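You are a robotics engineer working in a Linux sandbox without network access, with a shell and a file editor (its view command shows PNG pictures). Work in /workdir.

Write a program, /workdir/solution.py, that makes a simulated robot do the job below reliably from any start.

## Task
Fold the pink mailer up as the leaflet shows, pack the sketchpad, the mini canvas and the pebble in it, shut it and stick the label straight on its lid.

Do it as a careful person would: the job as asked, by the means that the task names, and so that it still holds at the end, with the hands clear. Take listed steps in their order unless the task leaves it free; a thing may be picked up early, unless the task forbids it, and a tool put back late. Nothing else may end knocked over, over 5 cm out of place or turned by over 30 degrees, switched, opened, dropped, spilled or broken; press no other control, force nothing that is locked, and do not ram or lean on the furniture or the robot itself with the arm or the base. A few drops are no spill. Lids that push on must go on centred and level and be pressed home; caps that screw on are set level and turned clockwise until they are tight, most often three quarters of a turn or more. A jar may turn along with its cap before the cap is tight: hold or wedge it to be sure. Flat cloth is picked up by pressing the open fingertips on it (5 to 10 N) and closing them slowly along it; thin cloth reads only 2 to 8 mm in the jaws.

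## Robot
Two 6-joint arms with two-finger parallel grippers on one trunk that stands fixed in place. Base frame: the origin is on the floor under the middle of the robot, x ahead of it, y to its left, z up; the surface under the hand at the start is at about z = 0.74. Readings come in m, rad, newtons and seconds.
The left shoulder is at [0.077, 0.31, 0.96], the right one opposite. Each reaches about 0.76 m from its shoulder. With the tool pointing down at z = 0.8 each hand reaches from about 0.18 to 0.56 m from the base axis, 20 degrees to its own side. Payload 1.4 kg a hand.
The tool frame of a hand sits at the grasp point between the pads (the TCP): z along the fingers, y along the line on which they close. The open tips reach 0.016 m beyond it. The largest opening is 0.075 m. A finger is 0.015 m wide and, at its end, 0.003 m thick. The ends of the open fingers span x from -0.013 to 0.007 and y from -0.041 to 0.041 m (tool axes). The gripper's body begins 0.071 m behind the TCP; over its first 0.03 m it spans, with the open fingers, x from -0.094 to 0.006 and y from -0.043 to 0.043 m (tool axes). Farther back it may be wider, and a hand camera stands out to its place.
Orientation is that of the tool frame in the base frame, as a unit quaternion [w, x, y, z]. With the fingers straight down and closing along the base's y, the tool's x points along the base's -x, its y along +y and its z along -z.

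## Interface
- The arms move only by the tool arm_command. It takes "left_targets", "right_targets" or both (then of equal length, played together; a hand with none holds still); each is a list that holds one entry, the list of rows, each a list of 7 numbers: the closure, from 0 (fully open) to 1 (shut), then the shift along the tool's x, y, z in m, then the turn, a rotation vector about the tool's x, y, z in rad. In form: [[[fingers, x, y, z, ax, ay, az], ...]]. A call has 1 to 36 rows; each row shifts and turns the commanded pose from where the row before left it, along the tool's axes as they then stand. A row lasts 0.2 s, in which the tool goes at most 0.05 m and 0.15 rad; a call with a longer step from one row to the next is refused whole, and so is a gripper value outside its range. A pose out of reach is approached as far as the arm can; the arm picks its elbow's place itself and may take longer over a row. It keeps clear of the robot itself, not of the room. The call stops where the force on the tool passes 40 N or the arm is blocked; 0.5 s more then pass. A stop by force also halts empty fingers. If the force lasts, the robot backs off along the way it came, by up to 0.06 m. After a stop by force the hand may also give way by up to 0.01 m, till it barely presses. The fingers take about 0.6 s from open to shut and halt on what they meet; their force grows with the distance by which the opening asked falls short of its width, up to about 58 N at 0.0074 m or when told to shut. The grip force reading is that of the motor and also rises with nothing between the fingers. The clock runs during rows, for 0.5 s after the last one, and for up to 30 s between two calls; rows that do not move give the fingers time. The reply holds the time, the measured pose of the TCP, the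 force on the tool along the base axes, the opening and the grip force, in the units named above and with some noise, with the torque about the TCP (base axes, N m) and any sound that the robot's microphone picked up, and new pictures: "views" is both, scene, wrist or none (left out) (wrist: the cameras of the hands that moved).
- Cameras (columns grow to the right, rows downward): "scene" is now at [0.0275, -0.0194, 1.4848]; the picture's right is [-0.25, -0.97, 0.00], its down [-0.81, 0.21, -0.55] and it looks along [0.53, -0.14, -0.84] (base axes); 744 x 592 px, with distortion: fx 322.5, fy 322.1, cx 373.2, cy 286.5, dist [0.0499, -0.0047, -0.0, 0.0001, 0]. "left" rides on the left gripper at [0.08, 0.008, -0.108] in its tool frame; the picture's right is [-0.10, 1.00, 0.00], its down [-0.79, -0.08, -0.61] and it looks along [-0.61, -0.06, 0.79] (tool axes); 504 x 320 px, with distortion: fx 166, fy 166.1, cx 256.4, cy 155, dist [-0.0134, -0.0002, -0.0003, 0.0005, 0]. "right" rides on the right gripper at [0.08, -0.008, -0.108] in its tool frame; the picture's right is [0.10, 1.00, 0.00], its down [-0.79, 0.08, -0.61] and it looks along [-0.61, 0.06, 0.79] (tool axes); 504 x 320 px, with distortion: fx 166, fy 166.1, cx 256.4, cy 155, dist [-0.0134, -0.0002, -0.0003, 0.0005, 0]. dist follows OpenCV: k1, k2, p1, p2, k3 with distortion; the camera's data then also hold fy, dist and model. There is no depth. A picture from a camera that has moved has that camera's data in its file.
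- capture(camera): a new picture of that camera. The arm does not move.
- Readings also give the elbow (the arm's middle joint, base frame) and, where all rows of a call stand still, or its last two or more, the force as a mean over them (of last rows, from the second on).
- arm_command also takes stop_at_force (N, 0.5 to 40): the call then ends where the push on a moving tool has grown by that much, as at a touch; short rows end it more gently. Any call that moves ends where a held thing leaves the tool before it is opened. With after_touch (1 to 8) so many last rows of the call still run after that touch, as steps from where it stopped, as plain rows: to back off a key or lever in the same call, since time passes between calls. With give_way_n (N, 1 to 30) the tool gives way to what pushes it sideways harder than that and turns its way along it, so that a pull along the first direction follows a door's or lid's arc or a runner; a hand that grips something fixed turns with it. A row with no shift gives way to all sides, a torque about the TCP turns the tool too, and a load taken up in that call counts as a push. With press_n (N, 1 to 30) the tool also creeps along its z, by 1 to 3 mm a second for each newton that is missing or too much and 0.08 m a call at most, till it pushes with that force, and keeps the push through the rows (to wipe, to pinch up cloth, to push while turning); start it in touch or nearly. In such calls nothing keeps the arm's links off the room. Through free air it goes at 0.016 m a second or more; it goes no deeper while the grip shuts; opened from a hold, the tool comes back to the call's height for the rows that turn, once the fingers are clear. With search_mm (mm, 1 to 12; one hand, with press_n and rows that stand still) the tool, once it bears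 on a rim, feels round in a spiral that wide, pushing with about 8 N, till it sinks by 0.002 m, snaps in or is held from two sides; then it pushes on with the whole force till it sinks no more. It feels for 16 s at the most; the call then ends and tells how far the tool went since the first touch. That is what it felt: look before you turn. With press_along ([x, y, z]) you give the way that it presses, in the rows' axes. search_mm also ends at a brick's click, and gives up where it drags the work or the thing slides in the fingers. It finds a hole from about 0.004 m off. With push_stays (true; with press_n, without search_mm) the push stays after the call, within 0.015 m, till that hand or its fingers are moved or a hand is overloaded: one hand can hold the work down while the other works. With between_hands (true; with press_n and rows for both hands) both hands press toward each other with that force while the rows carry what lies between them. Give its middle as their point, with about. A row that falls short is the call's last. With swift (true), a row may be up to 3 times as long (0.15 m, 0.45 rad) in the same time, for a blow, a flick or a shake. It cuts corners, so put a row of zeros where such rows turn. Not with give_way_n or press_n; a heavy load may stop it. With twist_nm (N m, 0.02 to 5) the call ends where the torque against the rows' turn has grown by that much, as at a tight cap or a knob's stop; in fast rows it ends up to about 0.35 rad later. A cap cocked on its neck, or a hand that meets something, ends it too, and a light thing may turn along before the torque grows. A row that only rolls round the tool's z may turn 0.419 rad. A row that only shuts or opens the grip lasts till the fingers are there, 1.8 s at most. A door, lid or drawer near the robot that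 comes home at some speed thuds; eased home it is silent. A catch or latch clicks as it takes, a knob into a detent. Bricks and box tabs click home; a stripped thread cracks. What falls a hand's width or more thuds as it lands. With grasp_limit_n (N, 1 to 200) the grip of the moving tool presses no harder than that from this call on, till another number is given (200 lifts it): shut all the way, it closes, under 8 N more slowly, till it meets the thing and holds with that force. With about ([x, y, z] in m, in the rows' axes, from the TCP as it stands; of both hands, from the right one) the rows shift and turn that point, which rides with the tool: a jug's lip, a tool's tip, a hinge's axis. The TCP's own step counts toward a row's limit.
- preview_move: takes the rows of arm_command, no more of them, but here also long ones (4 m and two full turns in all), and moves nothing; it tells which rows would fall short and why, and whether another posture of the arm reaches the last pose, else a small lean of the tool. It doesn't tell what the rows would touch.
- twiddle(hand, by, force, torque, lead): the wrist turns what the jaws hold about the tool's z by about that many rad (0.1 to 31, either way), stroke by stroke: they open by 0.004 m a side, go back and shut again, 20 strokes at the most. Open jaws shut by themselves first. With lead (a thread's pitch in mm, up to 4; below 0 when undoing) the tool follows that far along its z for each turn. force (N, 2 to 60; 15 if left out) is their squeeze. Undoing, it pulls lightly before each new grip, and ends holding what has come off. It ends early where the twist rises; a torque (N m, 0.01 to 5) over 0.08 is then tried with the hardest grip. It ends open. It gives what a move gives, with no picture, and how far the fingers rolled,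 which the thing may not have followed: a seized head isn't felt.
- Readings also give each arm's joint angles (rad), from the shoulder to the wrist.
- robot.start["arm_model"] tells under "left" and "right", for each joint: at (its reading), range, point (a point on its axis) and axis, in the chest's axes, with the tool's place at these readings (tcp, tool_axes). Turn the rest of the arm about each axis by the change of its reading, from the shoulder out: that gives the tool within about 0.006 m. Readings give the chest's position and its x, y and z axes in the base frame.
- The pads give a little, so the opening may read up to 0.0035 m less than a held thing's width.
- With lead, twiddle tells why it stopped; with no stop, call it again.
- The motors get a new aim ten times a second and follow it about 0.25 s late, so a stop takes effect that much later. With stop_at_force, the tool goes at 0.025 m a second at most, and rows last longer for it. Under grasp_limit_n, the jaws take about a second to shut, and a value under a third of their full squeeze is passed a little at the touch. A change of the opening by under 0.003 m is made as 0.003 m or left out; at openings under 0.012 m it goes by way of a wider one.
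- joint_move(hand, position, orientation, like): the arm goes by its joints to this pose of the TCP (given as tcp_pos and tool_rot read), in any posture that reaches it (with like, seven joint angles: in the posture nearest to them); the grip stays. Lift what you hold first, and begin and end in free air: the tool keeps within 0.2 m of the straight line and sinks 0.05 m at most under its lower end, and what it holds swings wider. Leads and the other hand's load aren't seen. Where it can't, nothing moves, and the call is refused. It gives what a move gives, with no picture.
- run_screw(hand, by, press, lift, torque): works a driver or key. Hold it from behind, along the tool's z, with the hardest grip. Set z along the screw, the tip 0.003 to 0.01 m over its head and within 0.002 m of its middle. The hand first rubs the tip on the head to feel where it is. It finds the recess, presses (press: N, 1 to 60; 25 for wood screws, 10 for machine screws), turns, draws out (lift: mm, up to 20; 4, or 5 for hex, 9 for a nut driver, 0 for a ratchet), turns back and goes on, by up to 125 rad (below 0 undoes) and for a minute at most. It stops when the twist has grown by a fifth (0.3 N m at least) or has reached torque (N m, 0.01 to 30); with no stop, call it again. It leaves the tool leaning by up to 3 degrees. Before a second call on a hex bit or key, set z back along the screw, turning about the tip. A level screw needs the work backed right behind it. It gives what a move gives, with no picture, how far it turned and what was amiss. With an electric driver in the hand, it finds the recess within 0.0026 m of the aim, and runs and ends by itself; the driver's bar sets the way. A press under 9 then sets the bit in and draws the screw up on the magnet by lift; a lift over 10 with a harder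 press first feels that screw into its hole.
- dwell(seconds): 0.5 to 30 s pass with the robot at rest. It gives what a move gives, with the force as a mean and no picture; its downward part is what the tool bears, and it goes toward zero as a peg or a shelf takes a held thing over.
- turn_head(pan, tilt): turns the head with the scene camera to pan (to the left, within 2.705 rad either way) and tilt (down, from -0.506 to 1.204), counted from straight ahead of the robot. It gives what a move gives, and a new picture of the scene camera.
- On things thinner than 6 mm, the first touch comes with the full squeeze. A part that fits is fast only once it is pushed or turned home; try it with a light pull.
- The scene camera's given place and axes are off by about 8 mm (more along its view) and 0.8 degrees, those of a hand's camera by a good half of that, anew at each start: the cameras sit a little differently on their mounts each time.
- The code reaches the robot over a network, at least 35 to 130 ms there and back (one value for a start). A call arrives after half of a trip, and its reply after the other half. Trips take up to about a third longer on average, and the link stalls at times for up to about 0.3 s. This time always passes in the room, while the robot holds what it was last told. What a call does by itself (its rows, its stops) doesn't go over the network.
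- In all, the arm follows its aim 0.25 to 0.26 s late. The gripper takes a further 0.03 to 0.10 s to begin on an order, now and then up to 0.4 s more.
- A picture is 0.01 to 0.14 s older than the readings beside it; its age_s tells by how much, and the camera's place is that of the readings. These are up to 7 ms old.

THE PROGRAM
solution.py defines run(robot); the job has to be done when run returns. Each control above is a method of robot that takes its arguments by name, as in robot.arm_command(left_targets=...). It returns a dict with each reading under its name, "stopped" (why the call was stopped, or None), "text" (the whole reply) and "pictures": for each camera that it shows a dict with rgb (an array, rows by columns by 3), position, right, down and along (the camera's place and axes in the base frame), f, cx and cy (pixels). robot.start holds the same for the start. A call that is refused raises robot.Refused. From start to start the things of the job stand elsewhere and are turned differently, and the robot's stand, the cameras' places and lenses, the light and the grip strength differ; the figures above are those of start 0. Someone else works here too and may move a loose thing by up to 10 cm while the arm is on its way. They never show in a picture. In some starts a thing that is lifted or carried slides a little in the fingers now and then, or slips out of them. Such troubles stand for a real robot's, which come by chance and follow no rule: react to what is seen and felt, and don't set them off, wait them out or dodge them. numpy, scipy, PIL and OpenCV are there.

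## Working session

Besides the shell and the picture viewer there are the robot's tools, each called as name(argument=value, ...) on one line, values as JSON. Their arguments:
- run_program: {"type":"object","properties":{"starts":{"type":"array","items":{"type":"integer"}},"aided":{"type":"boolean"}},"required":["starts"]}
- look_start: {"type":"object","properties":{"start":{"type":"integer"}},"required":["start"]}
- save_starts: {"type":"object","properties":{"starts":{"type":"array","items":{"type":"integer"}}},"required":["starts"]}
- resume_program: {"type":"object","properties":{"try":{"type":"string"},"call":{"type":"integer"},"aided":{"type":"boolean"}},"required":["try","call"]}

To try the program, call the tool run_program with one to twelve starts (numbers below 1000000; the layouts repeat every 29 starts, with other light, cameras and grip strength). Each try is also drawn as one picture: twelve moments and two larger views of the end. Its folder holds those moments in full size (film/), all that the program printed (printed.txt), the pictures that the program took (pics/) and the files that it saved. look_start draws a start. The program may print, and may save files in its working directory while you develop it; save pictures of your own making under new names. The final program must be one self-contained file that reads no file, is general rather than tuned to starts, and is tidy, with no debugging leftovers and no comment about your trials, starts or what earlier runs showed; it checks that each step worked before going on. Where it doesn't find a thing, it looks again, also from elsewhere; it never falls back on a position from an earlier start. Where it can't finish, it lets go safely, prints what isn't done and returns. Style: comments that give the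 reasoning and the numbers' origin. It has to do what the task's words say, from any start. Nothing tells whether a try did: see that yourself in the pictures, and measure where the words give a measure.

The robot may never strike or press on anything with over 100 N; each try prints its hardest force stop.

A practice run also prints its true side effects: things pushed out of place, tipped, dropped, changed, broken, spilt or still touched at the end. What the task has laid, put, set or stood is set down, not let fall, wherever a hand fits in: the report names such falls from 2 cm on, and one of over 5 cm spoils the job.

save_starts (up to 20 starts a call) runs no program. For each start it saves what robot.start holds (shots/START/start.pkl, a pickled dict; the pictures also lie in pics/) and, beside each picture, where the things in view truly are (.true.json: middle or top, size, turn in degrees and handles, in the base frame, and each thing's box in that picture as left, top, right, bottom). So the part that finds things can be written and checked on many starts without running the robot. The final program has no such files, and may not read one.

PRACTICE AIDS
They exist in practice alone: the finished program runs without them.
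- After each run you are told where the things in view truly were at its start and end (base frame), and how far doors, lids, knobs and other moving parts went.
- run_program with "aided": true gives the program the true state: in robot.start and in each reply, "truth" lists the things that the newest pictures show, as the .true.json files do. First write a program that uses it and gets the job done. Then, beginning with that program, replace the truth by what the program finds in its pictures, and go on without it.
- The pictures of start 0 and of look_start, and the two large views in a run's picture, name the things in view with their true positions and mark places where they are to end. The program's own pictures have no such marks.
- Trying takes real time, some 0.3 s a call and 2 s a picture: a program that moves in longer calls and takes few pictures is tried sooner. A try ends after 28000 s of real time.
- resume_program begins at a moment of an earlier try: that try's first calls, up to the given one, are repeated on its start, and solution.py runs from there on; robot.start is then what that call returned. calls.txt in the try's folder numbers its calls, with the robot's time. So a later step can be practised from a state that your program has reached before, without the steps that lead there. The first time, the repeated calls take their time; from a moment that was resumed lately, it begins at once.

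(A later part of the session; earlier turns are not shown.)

```bash
cd /workdir && wc -l src/*.py && cat src/fold.py
```

```text
   253 src/desk.py
   118 src/dev.py
   482 src/fold.py
   166 src/kin.py
   171 src/label.py
   108 src/main.py
   134 src/model.py
   486 src/motion.py
   166 src/pack.py
   207 src/place.py
   239 src/shut.py
   337 src/sight.py
  2867 total


# ------------------------------------------------------------------------------------------- creasing the flat blank
#
# Every crease springs back, so each flap is first bent well past the angle at which it is needed. Flat card offers
# nothing to grip: a hand stands astride the crease, one fingertip pressing the panel beside it and the other on the
# table beyond the flap, closes till it holds the flap by its edge, and rolls over the first fingertip.

EAR_LENGTH, INNER_LENGTH = .0557, .062


def astride(G, s, X, Y, pitch):
    """Makes waypoints for a hand astride the crease at (s X, Y): the inner fingertip u beyond it, the hand leaning inwards.

    The push acts at the inner fingertip, or with share 0 between the two.
    """
    def W(u, lean, gap, up=0, force=0, share=1, **pace):
        # A leaning finger touches with a corner, which lifts the middle of its end.
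        Z = CARD + .003 * sin(max(lean, 0)) + .008 * abs(sin(pitch)) * cos(lean) + up
        w = way(G.box.frame, [s * (X + u), Y, Z], FRONT, (-s * lean, pitch), (-s, 0, 0), gap, push=downward(force), **pace)
        across = np.array([0, (share - 1) * w.at[1], 0])
        w.tip, w.at = w.tip @ pose(p=across), w.at + across
        return w

    G.need(G.desk.margin(apply(G.box.frame, [s * (X + .07), Y, 0])), .008, .025, "the table's edge")
    return W


def unhand(G, arm, W, lean):
    G.move(arm, W(-.004, lean - 5, OPEN, force=10), W(-.004, 15, OPEN, force=4), W(-.009, 0, OPEN, .008))


def first_stroke(G, arm, W, size, lean):
    """Lifts a flat flap. The jaws close by position, since friction at the pressed tips would stall a light grip."""
    u = (size - OPEN) / 2 - .001
    G.move(arm, W(u, -4, OPEN, .015), W(u, -4, OPEN, speed=.04), W(u, -4, OPEN, force=16, share=0),
           W(-.004, -4, size + .004, force=18, share=.4, grip=size - .001, speed=.03, wait=2), squeeze=HARD)
    G.move(arm, W(-.003, -3, size + .002, force=20, grip=0, wait=2), squeeze=10)
    held = size if G.rehearsing else arm.opening
    G.move(arm, W(-.003, 8, held, force=20, grip=0, turn=.25), W(-.003, lean, held - .004, force=15, grip=0, turn=.5))
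    unhand(G, arm, W, lean)


def lift_flap(G, arm, s, pitch):
    """Bends an inner side wall up a little, so that a finger can get under the side flap later."""
    # Between ears that stand, the gripper's body only fits if the fingers are near the front.
    W = astride(G, s, .1631, -.035 * (max(G.box.angle[ear(t, s)] for t in WALL) > 30), pitch)
    G.jump(arm, W(-.007, 0, OPEN, .075, wait=1))
    look(G, arm, loose={('inner', s): 3})
    G.box.expect({('inner', s): 6}, {('inner', s): 18})
    first_stroke(G, arm, W, INNER_LENGTH, 47)
    G.move(arm, W(-.009, 0, OPEN, .075, wait=1))
    check(G, arm, .006)


def raise_ear(G, arm, s, t, pitch):
    """Strokes an ear up till it slides between the pads, and then presses it down on its wall.

    Only that leaves it upright. An ear that leans out would come down on the side flap and press its set out.
    """
    name, W = ear(t, s), astride(G, s, .09, t * .085, pitch)

    def over(angle, force, share):
        # The inner fingertip stays on the wall beyond the ear's end, while the outer one pushes the ear 40 mm up.
        u, Z = polar(.04, angle) + polar(.002, angle - 90) + (.059, -CARD / 2)
        return W(-.059, math.degrees(math.atan2(Z, u)), math.hypot(u, Z), force=force, share=share, speed=.08, turn=.45)

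    G.jump(arm, W(-.009, 0, OPEN, .075, wait=1))
    look(G, arm, loose={name: 5})
    start = G.box.angle[name]
    G.box.expect({name: 8}, {name: 88}, {name: 70}, {name: 45}, {name: 25})
    if start < 10:
        first_stroke(G, arm, W, EAR_LENGTH, 58)
    elif start < 62:
        G.move(arm, W(-.009, 0, OPEN, .012))
    for stroke in range(0 if start >= 62 else 1 if G.rehearsing else 4):
        G.move(arm, W(-.009, 0, OPEN, speed=.04), W(-.009, 0, OPEN, force=20),
               W(-.009, 0, .008 if stroke else .056, force=20, grip=0, speed=.03, wait=3), squeeze=9)
        held = .045 if G.rehearsing else arm.opening
        G.move(arm, W(-.009, 0, held, force=20, grip=0), W(-.006 if held > .02 else -.01, 58, max(CARD, held - .006), force=16, grip=0, turn=.55))
        by_its_faces = arm.opening < .01
        unhand(G, arm, W, 58)
        if by_its_faces:
            break
    G.move(arm, W(-.045, 0, OPEN, .012), W(-.059, 8, OPEN, .008), W(-.059, 8, OPEN, speed=.04), W(-.059, 14, OPEN, force=12),
           *[over(angle, 14 + 5 * u, .5 * u) for u, angle in zip(np.linspace(0, 1, 6), np.linspace(92, 170, 6))], squeeze=HARD)
    G.say('flat', arm)  #dev
    G.move(arm, over(150, 12, .2), over(120, 10, 0), W(-.059, 22, OPEN, force=6), W(-.059, 12, OPEN), W(-.048, 0, OPEN, .02),
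           W(-.045, 0, OPEN, .075, wait=1))
    check(G, arm, .008)


def flat_jobs(box):
    """What is left to do on the flat blank: (step, its arguments after the arm), the side flaps first."""
    if max(box.angle['front'], box.angle['back']) > 12:
        return []
    flaps = [(lift_flap, (s,)) for s in (1, -1) if box.angle['inner', s] < 11 and not hooked(box, s)]
    return flaps + [(raise_ear, (s, t)) for s in (1, -1) for t in (1, -1) if box.angle[ear(t, s)] < 79]


def flat_job(G, step, where):
    G.do(step, [(arm, *where, pitch) for arm in G.arms[::-1] for pitch in PITCHES])


def crease_blank(G):
    """Does one of these jobs: where the blank lies, if there is room for it, or else after moving the blank."""
    jobs = flat_jobs(G.box)
    for job in jobs:
        if G.ease_of(flat_job, *job, floor=.6):
            return flat_job(G, *job)
    if max(G.box.angle[ear(t, s)] for t in WALL for s in WALL) > 55:
        return arrange(G, (.41, -.22, -90), lambda G: flat_job(G, *jobs[0]))
    G.do(flat_job, [job for job in jobs if job[0] is raise_ear])


# ------------------------------------------------------------------------------------------------------ the side flaps

def creased(box, s):
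    return box.angle['top', s] + box.angle['inner', s] > 42


def hooked(box, s):
    return box.angle['outer', s] > 32 or creased(box, s)


def on_outer(outer, r=.0632, off=0):
    """The point r up an outer wall that is raised by so many degrees, and off it outwards, in the terms of at_side."""
    return [0, CARD / 2] + r * np.array([-cos(outer), sin(outer)]) - off * np.array([sin(outer), cos(outer)])


def hold_base(G, arm, X, Y, lean):
    def W(up, **pace):
        return way(G.box.frame, [X, Y, .004 + up], FRONT, lean, gap=0, **pace)

    G.jump(arm, W(.09))
    G.move(arm, W(.012, speed=.1), W(0, speed=.04), W(0, push=downward(16)))
    arm.let_go = lambda: G.move(arm, W(.005), W(.09))


def hook_flap(G, arm, s, pitch):
    """Gets a finger under the side flap's lifted edge and swings the flap up past upright; it then rests at 44 degrees."""
    def W(u, Z, lean, **pace):
        return way(G.box.frame, [s * (.0931 + u), 0, Z + .008 * abs(sin(pitch))], FRONT, (s * lean, pitch), (s, 0, 0), .035, **pace)

    G.jump(arm, W(.15, .075, 40, wait=1))
    look(G, arm, loose={('inner', s): 4, ('outer', s): 3})
    G.box.expect({('outer', s): 7, ('inner', s): 4}, {('outer', s): 43}, {('outer', s): 22})
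    arc = [W(*polar(.108, a) + (0, CARD / 2), 40 - a / 8, push=(-2 * s * sin(a), 0, 2 * cos(a)), speed=.1) for a in range(12, 109, 12)]
    G.move(arm, W(.15, .015, 40), W(.145, .008, 40, speed=.05), W(.11, .008, 40, speed=.06), *arc,
           W(.02, .115, 25, speed=.1), W(.06, .13, 30), W(.11, .14, 35, wait=1))
    check(G, arm)


def crease_top(G, arm, s, pitch, lean):
    """Breaks the crease at the top of an outer wall. It is the stiffer of the two there and would stay straight in the roll.

    The jaws slide down over the inner wall and grip right up to that crease, so that a turn of the hand bends it alone.
    """
    W = at_side(G.box, s, -.03, pitch)

    def V(outer, slope, gap, out=0, force=0, **pace):
        middle, across = on_outer(outer) + out * np.array([-cos(slope), sin(slope)]), polar(gap / 2, 90 - slope)
        return W(middle + across, middle - across, force, share=.5, **pace)

    outer = G.box.angle['outer', s]
    G.jump(arm, V(outer, outer + 12, .045, .09, wait=1))
    look(G, arm, loose={('outer', s): 4, ('inner', s): 4})
    outer = G.box.angle['outer', s]
    G.box.expect({('outer', s): 8, ('top', s): 6, ('inner', s): 6}, {('outer', s): 20, ('top', s): 48, ('inner', s): 16},
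                 {('outer', s): 10, ('top', s): 5, ('inner', s): 30})
    G.move(arm, V(outer, outer + 10, .045, .04), V(outer, outer + 8, .036, .012, speed=.08, wait=1))
    G.move(arm, G.trimmed(arm, V(outer, outer + 6, .036, -.001, speed=.04)))
    G.clasp(arm, 0, 30)
    G.move(arm, *[V(outer + u * (12 - outer), outer + 6 + u * (84 + lean - outer), CARD, -.001 * (1 - u), 5 * u, grip=0, turn=.5)
                  for u in (.25, .5, .75, 1)])
    G.say('bend', arm)  #dev
    G.move(arm, V(24, 108, CARD, force=3, grip=0), V(24, 92, CARD, grip=0, turn=.5), V(24, 92, .035), V(24, 80, .04, .1, wait=1),
           squeeze=HARD)
    check(G, arm, .008)


def hook_left(G):
    G.do(hold_base, [(G.right, X, 0, (lean, pitch)) for X, lean in ((.04, 15), (.065, 30)) for pitch in PITCHES[:4]])
    G.do(hook_flap, [(G.left, -1, pitch) for pitch in PITCHES])
    G.release(G.right)


def crease_side(G, s, arms):
    G.do(crease_top, [(arm, s, pitch, lean) for arm in arms for lean in (32, 26) for pitch in (-8, -15, -22, -30)])


# ------------------------------------------------------------------------------------------- the front and back walls

def raise_wall(G, arm, s, t, first, last, keep):
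    """Bends a wall up by its ear in strokes, in each of which the hand's pitch goes from first to last.

    With keep, the hand stays on the ear with the wall upright; else the wall is left resting at about 45 degrees.
    """
    box, name, W = G.box, WALL[t], functools.partial(on_ear, G.box, s, t)
    loose = {name: 6, ear(t, s): 6}

    def V(angle, *height_and_jaws, **pace):
        return W(angle, first - t * (angle - start), *height_and_jaws, **pace)

    G.jump(arm, W(box.angle[name], -5, .06, True, wait=1))
    look(G, arm, loose=loose)
    G.move(arm, W(box.angle[name], first / 2, .035, True))
    for stroke in range(5):
        start = box.angle[name]
        bend = min(98, start + abs(last - first))
        # The card lags the hand by some 4 degrees, and the lid's weight takes 4 from where the back wall rests.
        rest = max(start, rest_after(bend - 4) - 4 * (t > 0))
        box.expect(loose, {name: rest})
        G.move(arm, V(start, 0, True, speed=.08), V(start, wait=1))
        confirm_grip(G, arm, 'the ear')
        final = keep and bend > 88
        if final:
            # The other hand has kept the blank from rocking between the strokes, and has to be gone before this one.
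            G.release(G.other(arm))
            G.park(G.other(arm))
        G.move(arm, *[V(a, push=downward(6), turn=.5) for a in np.linspace(start, bend, 5)[1:]])
        G.say('stroke', arm)  #dev
        if final:
            G.need(bend, 85, 96, 'the strokes are too short')
            box.bend({name: bend - 6})
            arm.let_go = lambda: G.move(arm, V(bend - 4), V(bend - 4, 0, True), V(bend - 4, .05, True), W(90, -25, .1, True))
            return
        G.move(arm, *[V(a, push=downward(3)) for a in np.linspace(bend, rest + 2, 3)[1:]], V(rest), V(rest, 0, True))
        box.bend({name: rest})
        if not keep and (rest > 40 or stroke == 3):
            G.need(rest, 25, 40, 'the strokes are too short')
            G.move(arm, V(rest, .03, True), W(rest, -5, .06, True, wait=1))
            return check(G, arm, .006)
        sight(G, arm, loose=loose)
    raise Trouble('the back wall does not come upright')


def rock_down(G, arm, first):
    """Brings a blank that has rocked back onto its lid down on its base again, and keeps it there by a back ear."""
    box = G.box
    start, end = box.angle['back'] - box.angle['base'], box.angle['back']

    def W(wall, *height_and_jaws, **pace):
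        return on_ear(box, arm.s, 1, wall, first - (wall - start), *height_and_jaws, **pace)

    G.jump(arm, W(start, .07, True, wait=1))
    look(G, arm, .006, {'base': 4, 'back': 4, ear(1, arm.s): 6})
    G.move(arm, W(start, .035, True), W(start, 0, True, speed=.08), W(start, wait=1))
    confirm_grip(G, arm, 'the ear')
    G.move(arm, *[W(wall, push=downward(6), turn=.5) for wall in np.linspace(start, end + 4, 4)[1:]])
    box.bend({'base': 0})
    arm.let_go = lambda: G.move(arm, W(end), W(end, 0, True), W(end, .05, True))


def hold_ear(G, arm, s, pitch):
    """Takes the upright back wall over by its other ear."""
    def W(wall, *height_and_jaws, inwards=0, **pace):
        w = on_ear(G.box, s, 1, wall, pitch + 90 - wall, *height_and_jaws, **pace)
        w.tip[:3, 3] -= s * inwards * G.box.frame[:3, 0]
        return w

    # A side flap that has been rolled in vain hangs over the ears, and the outer finger pushes it aside from within.
    overhang = G.box.angle['outer', s] > 38
    G.jump(arm, W(90, .07 + .025 * overhang, True, inwards=.045 * overhang, wait=1))
    # An ear that leans out may have pressed the side flap down.
    look(G, arm, .006, {'front': 3, 'back': 4, ear(1, s): 5, ('outer', s): 5, 'lid': 3}, [{}, {('outer', s): 5}])
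    wall = G.box.angle['back']
    G.move(arm, W(wall, .034, True, inwards=.045 * overhang), W(wall, .034, True, speed=.06), W(wall, 0, True, speed=.08), W(wall, wait=1))
    confirm_grip(G, arm, 'the ear')
    G.move(arm, W(95, push=downward(10)))
    G.box.bend({'back': 89, ('outer', s): min(G.box.angle['outer', s], 28)})
    arm.let_go = lambda: G.move(arm, W(91), W(91, 0, True), W(91, .09, True))


def capture(G, arm, s, tilt):
    """Holds both walls upright with one hand, its fingertips on the top edges of the two ears of one side.

    One fingertip presses squarely on the front ear's edge, which lets it drag the front wall up to its stop. The other one
    then lands on the back ear. An ear's edge is level for 32 mm from its wall, and each tip keeps to the middle of that.
    """
    box, gap = G.box, OPEN - .004

    def edge(t, wall):
        out = .022 * cos(box.angle[ear(t, s)]) * np.interp(wall, (70, 92), (1, .4))
        return np.r_[s * (.0905 + out), on_wall(t, wall, .022, .061)]

    def W(a, b, wall=92, **pace):
        # The hand leans away from the other one at first, but not at the end, where its wrist would ride up on the lid.
        return pair(box.frame, a, b, (s, 0, 0), (s * np.interp(wall, (45, 80), (12, tilt)), 0), **pace)

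    def V(wall, off=0, force=0, up=0, **pace):
        normal, along = np.r_[0, polar(1, 180 - wall)], np.r_[0, polar(1, 90 - wall)]
        p = edge(-1, wall) + off * normal + up * UP
        return W(p, p + np.r_[0, polar(gap, 6)], wall, push=.04 * max(0, wall - start) * along - force * normal, **pace)

    start = box.angle['front']
    G.jump(arm, V(start, .012, up=.03, wait=1))
    look(G, arm, loose={'front': 4, 'back': 3, ear(-1, s): 4, ear(1, s): 4, ('outer', -s): 6})
    start = box.angle['front']
    G.move(arm, V(start, .012, speed=.08, wait=1))
    G.move(arm, G.trimmed(arm, V(start, speed=.04)), V(start + 3, force=4, speed=.03), V(start + 15, force=8, speed=.05),
           *[V(wall, force=9, speed=.06) for wall in np.linspace(start + 15, 94, 4)[1:]])
    G.say('one', arm)  #dev
    # A finger that has missed the edge sinks by as much as it was to push, or is held back by the wall.
    if not G.rehearsing and (arm.lag[2] < -.006 or length(arm.lag) > .016) and not FAKE:
        raise Trouble('the finger has slipped off the front ear')
    a, across = edge(-1, 92), np.array([0, 1, 0])
    G.move(arm, W(a, a + gap * across, share=.2, push=(0, 2, -14), turn=.3), W(a, a + gap * across, share=.5, push=(0, 1, -20), wait=1),
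           # At its stop the front wall leans in by 2 degrees, and would catch the inner wall on its top edge.
           W(a - .004 * across, a + gap * across, share=.5, push=downward(20), wait=1))
    G.say('two', arm)  #dev
    box.bend({'front': 89, 'back': 90})
    box.expect({}, {}, {('outer', -s): 42}, {'back': 46}, {'front': 45})
    arm.let_go = lambda: withdraw(G, arm, OPEN, .08)


def roll_side(G, arm, s, pitch, lean, low_lean):
    """Raises an outer wall, rolls the inner one over the ears, and pushes it down till its tabs click into the base."""
    box, W = G.box, at_side(G.box, s, -.015, pitch)
    flap = ('outer', s), ('top', s), ('inner', s)

    def inner_tip(p, gap, lean, *push, **pace):
        return W(p, p - polar(gap, lean), *push, **pace)

    def outer_tip(q, gap, lean, *push, **pace):
        return W(q + polar(gap, lean), q, *push, **pace)

    def under(outer, off=0, force=0, **pace):
        # While the wall is flatter than the fingers, their side lifts its upper edge; later their tips push on its face.
        tilt = np.interp(outer, (30, 100), (low_lean, 25))
        normal, reach = min(tilt, 90 - outer), np.interp(outer, (40, 80), (low_lean / 1800, .014))
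        inwards, Z = on_outer(outer) + polar(reach, normal - 90) - polar(np.interp(outer, (40, 60), (.008, .004)) + off, normal)
        return inner_tip((inwards, max(Z, .006)), .001, tilt, force, outer - 90, grip=0, **pace)

    def across(Z, gap, force=0, lean=0, inwards=.0034, **pace):
        return outer_tip((inwards, Z) - polar(gap / 2, lean), gap, lean, force, share=.5, **pace)

    def on_ridge(Z, force=0, **pace):
        return across(Z, .003, force, 6, .0075, **pace)

    def level():
        return .016 if G.rehearsing else apply(arm.tcp, TIP)[2] - TABLE

    def hear_click():
        if 'click' in G.heard and s not in box.locked:
            box.locked = (*box.locked, s)
            box.bend({**dict.fromkeys((*flap, ear(-1, s), ear(1, s)), 90), 'front': 88, 'back': 88, 'lid': 0})
            box.expect({'front': 3, 'back': 3, 'lid': 3})
            G.release(G.other(arm))
            G.park(G.other(arm))

    G.heard = ''
    G.jump(arm, inner_tip((-.08, .085), .04, lean - 6, wait=1))
    look(G, arm, .004, {'front': 5, 'back': 7, 'lid': 2, flap[0]: 6, flap[1]: 4, flap[2]: 6}, box.guesses)
    if min(box.angle['front'], box.angle['back']) < 72:
        raise Trouble('the walls have fallen back')
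    box.expect(dict.fromkeys(flap, 8), *[dict(zip(flap, angles)) for angles in ((49, 55, 58), (49, 56, 34), (90, 73, 106), (45, 50, 15))])
    start = box.angle[flap[0]]
    if start < 38:
        # The shut fingers lift the outer wall from below and bend it past upright, so that it comes to rest half up.
        G.move(arm, inner_tip((-.078, .045), .001, low_lean), under(start, .014, speed=.08), under(start, .004, speed=.04),
               *[under(outer, force=3, speed=.08) for outer in np.linspace(start, 102, 6)[1:]],
               under(70), under(45, .002), inner_tip((-.06, .05), .001, low_lean))
    if rolled(box.angle, s):
        G.move(arm, across(.095, .034, lean=10), across(.05, .034, lean=3), across(.018, .034, lean=3, speed=.08, wait=1))
    else:
        # One finger pushes the outer wall up and the other one the inner wall over; the hand turns upright and goes down.
        G.move(arm, inner_tip((-.043, .075), .044, lean - 2, wait=1), *[
            outer_tip(on_outer(outer, r, off), gap, tilt, *push, speed=.08) for outer, r, off, gap, tilt, *push in (
                (50, .056, .006, .044, lean - 2, 2, 20), (70, .052, .002, .044, 38, 4, 10), (90, .05, .0015, .038, 35, 5, 20),
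                (90, .044, .002, .036, 14, 4, 60), (90, .03, .002, .036, 3, 5, 90))],
               outer_tip((-.002, .017), .034, 4, 5, speed=.06, wait=2))
    # The tabs rub over the base on their way to the slots. They only get there if the jaws shut low down and don't push.
    Z = level()
    G.move(arm, outer_tip((-.002, Z), .034, 3))
    if Z < .045:
        G.move(arm, across(Z - .002, SIDE_WALL, grip=0, wait=3), squeeze=HARD)
    G.say('shut', arm)  #dev
    upright = G.rehearsing or .005 < arm.opening < .0115 or FAKE
    for squeeze in (10, 6):
        if upright and 'click' not in G.heard:
            # Jaws that are eased slide down, and their friction takes the inner wall along.
            Z = level()
            G.move(arm, across(Z, SIDE_WALL, grip=0), across(Z - .005, SIDE_WALL, 20, grip=0, wait=2), squeeze=squeeze)
    Z = level()
    G.move(arm, across(Z, SIDE_WALL, grip=arm.grip), across(Z, .022, wait=1))
    hear_click()
    G.move(arm, across(max(Z, .045), .022), across(.083, .022, lean=10), squeeze=HARD)
    if upright and s not in box.locked:
        # Tabs that have stopped on the slots' edges go in under a push on the wall's top.
        G.move(arm, on_ridge(.078, wait=1))
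        G.move(arm, G.trimmed(arm, on_ridge(.069, speed=.04)), on_ridge(.067, 20, wait=2), on_ridge(.07), on_ridge(.09))
        G.heard += 'click' * (G.rehearsing or FAKE)
        hear_click()
    G.move(arm, outer_tip((-.025, .115), .04, 10, share=.5, wait=1))
    if sight(G, arm, .006, box.loose, box.guesses):
        box.expect({})


def press_ridge(G, arm, s, camera, lean):
    def W(Z, force=0, **pace):
        return way(G.box.frame, [s * .0865, -.028, Z], (camera, 0, 0), lean, gap=0, push=downward(force), **pace)

    G.jump(arm, W(.135, wait=1))
    look(G, arm, .006, {'lid': 3})
    G.move(arm, W(.078, speed=.1, wait=1))
    G.move(arm, G.trimmed(arm, W(.069, speed=.04)), W(.067, 24, wait=2))
    G.say('ridge', arm)  #dev
    G.move(arm, W(.07), W(.12))


def press_home(G, s):
    """The tabs catch with the wall's top 10 degrees short of level. Only an upright hand has the 24 N for the rest of the way."""
    G.box.pressed = (*G.box.pressed, s)
    G.do(press_ridge, [(arm, s, camera, (s * lean, pitch)) for pitch in (-3, -12) for lean in (0, 10)
                       for arm in (G.arms[s > 0], G.arms[s < 0]) for camera in (-s, s)])


EAR_PITCHES = (-33, -38, -43, -27)
ROLL_LEANS = (44, 44), (36, 36), (36, 16)   # the last is for where the feeder stands close beside the flap


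def raise_front(G):
    G.do(raise_wall, [(G.right, 1, -1, first, last, False) for first, last in ((-35, 25), (-30, 25), (-25, 25), (-20, 25), (-25, 18))])


def roll_left(G):
    G.do(roll_side, [(G.left, -1, pitch, *leans) for leans in ROLL_LEANS for pitch in (-25, -19, -31)])


def raise_back(G):
    if G.box.angle['base'] > 6:
        G.do(rock_down, [(G.right, first) for first in (15, 5, 25)])
    G.do(hold_base, [(G.left, -.015, -.042, (-13, pitch)) for pitch in (-27, -33)])
    G.do(raise_wall, [(G.right, 1, 1, first, last, True) for first, last in ((25, -42), (25, -34), (18, -42), (32, -28))])


def close_left(G):
    """The walls only stay up once a side is locked, so the right hand keeps them up while the left one rolls its side."""
    G.do(hold_ear, [(G.left, -1, pitch) for pitch in EAR_PITCHES])
    G.do(capture, [(G.right, 1, tilt) for tilt in (3, 6)])
    for _ in range(4):
        roll_left(G)
        if G.box.locked:
            return
    raise Trouble('the left side has not clicked')


def lock_left(G):
    """With its lid upright the blank fits where it didn't, so where room is scarce it is slid on by the raised back wall."""
    def close_at(G, place):
        G.box.place = place
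        G.box.bend({'back': 90, 'base': 0})
        weigh_place(G, G.box.frame)
        G.move(G.right, on_ear(G.box, 1, 1, 94, -38))
        G.right.let_go = lambda: None
        close_left(G)

    def raise_and_close(G):
        raise_back(G)
        for _ in range(3):
            if remoteness(best, G.box.place) < .2 or G.ease_of(close_left, floor=enough + G.slack):
                break
            # The ear's crease is upright now, so the blank swings about it and may lag by 15 degrees.
            G.need(.2, 0, 1, 'the blank follows badly')
            slide(G, G.right, best)
            press(G, G.right, 6)
            look(G, G.right, .012, {'back': 3, ear(1, 1): 10, ('outer', 1): 4, ('outer', -1): 4})
        close_left(G)

    best = best_place(G, (.39, -.12, -130), close_at)
    enough = min(.1, G.ease_of(close_at, best) / 2)
    arrange(G, best, raise_and_close)


def lock_right(G):
    if not hooked(G.box, 1):
        G.do(hook_flap, [(G.right, 1, pitch) for pitch in (-16, -8, -24, 0)])
    if hooked(G.box, 1) and not creased(G.box, 1):
        crease_side(G, 1, [G.right])
    if creased(G.box, 1):
        G.do(roll_side, [(G.right, 1, pitch, *leans) for leans in ROLL_LEANS for pitch in (-22, -30, -15)])
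```

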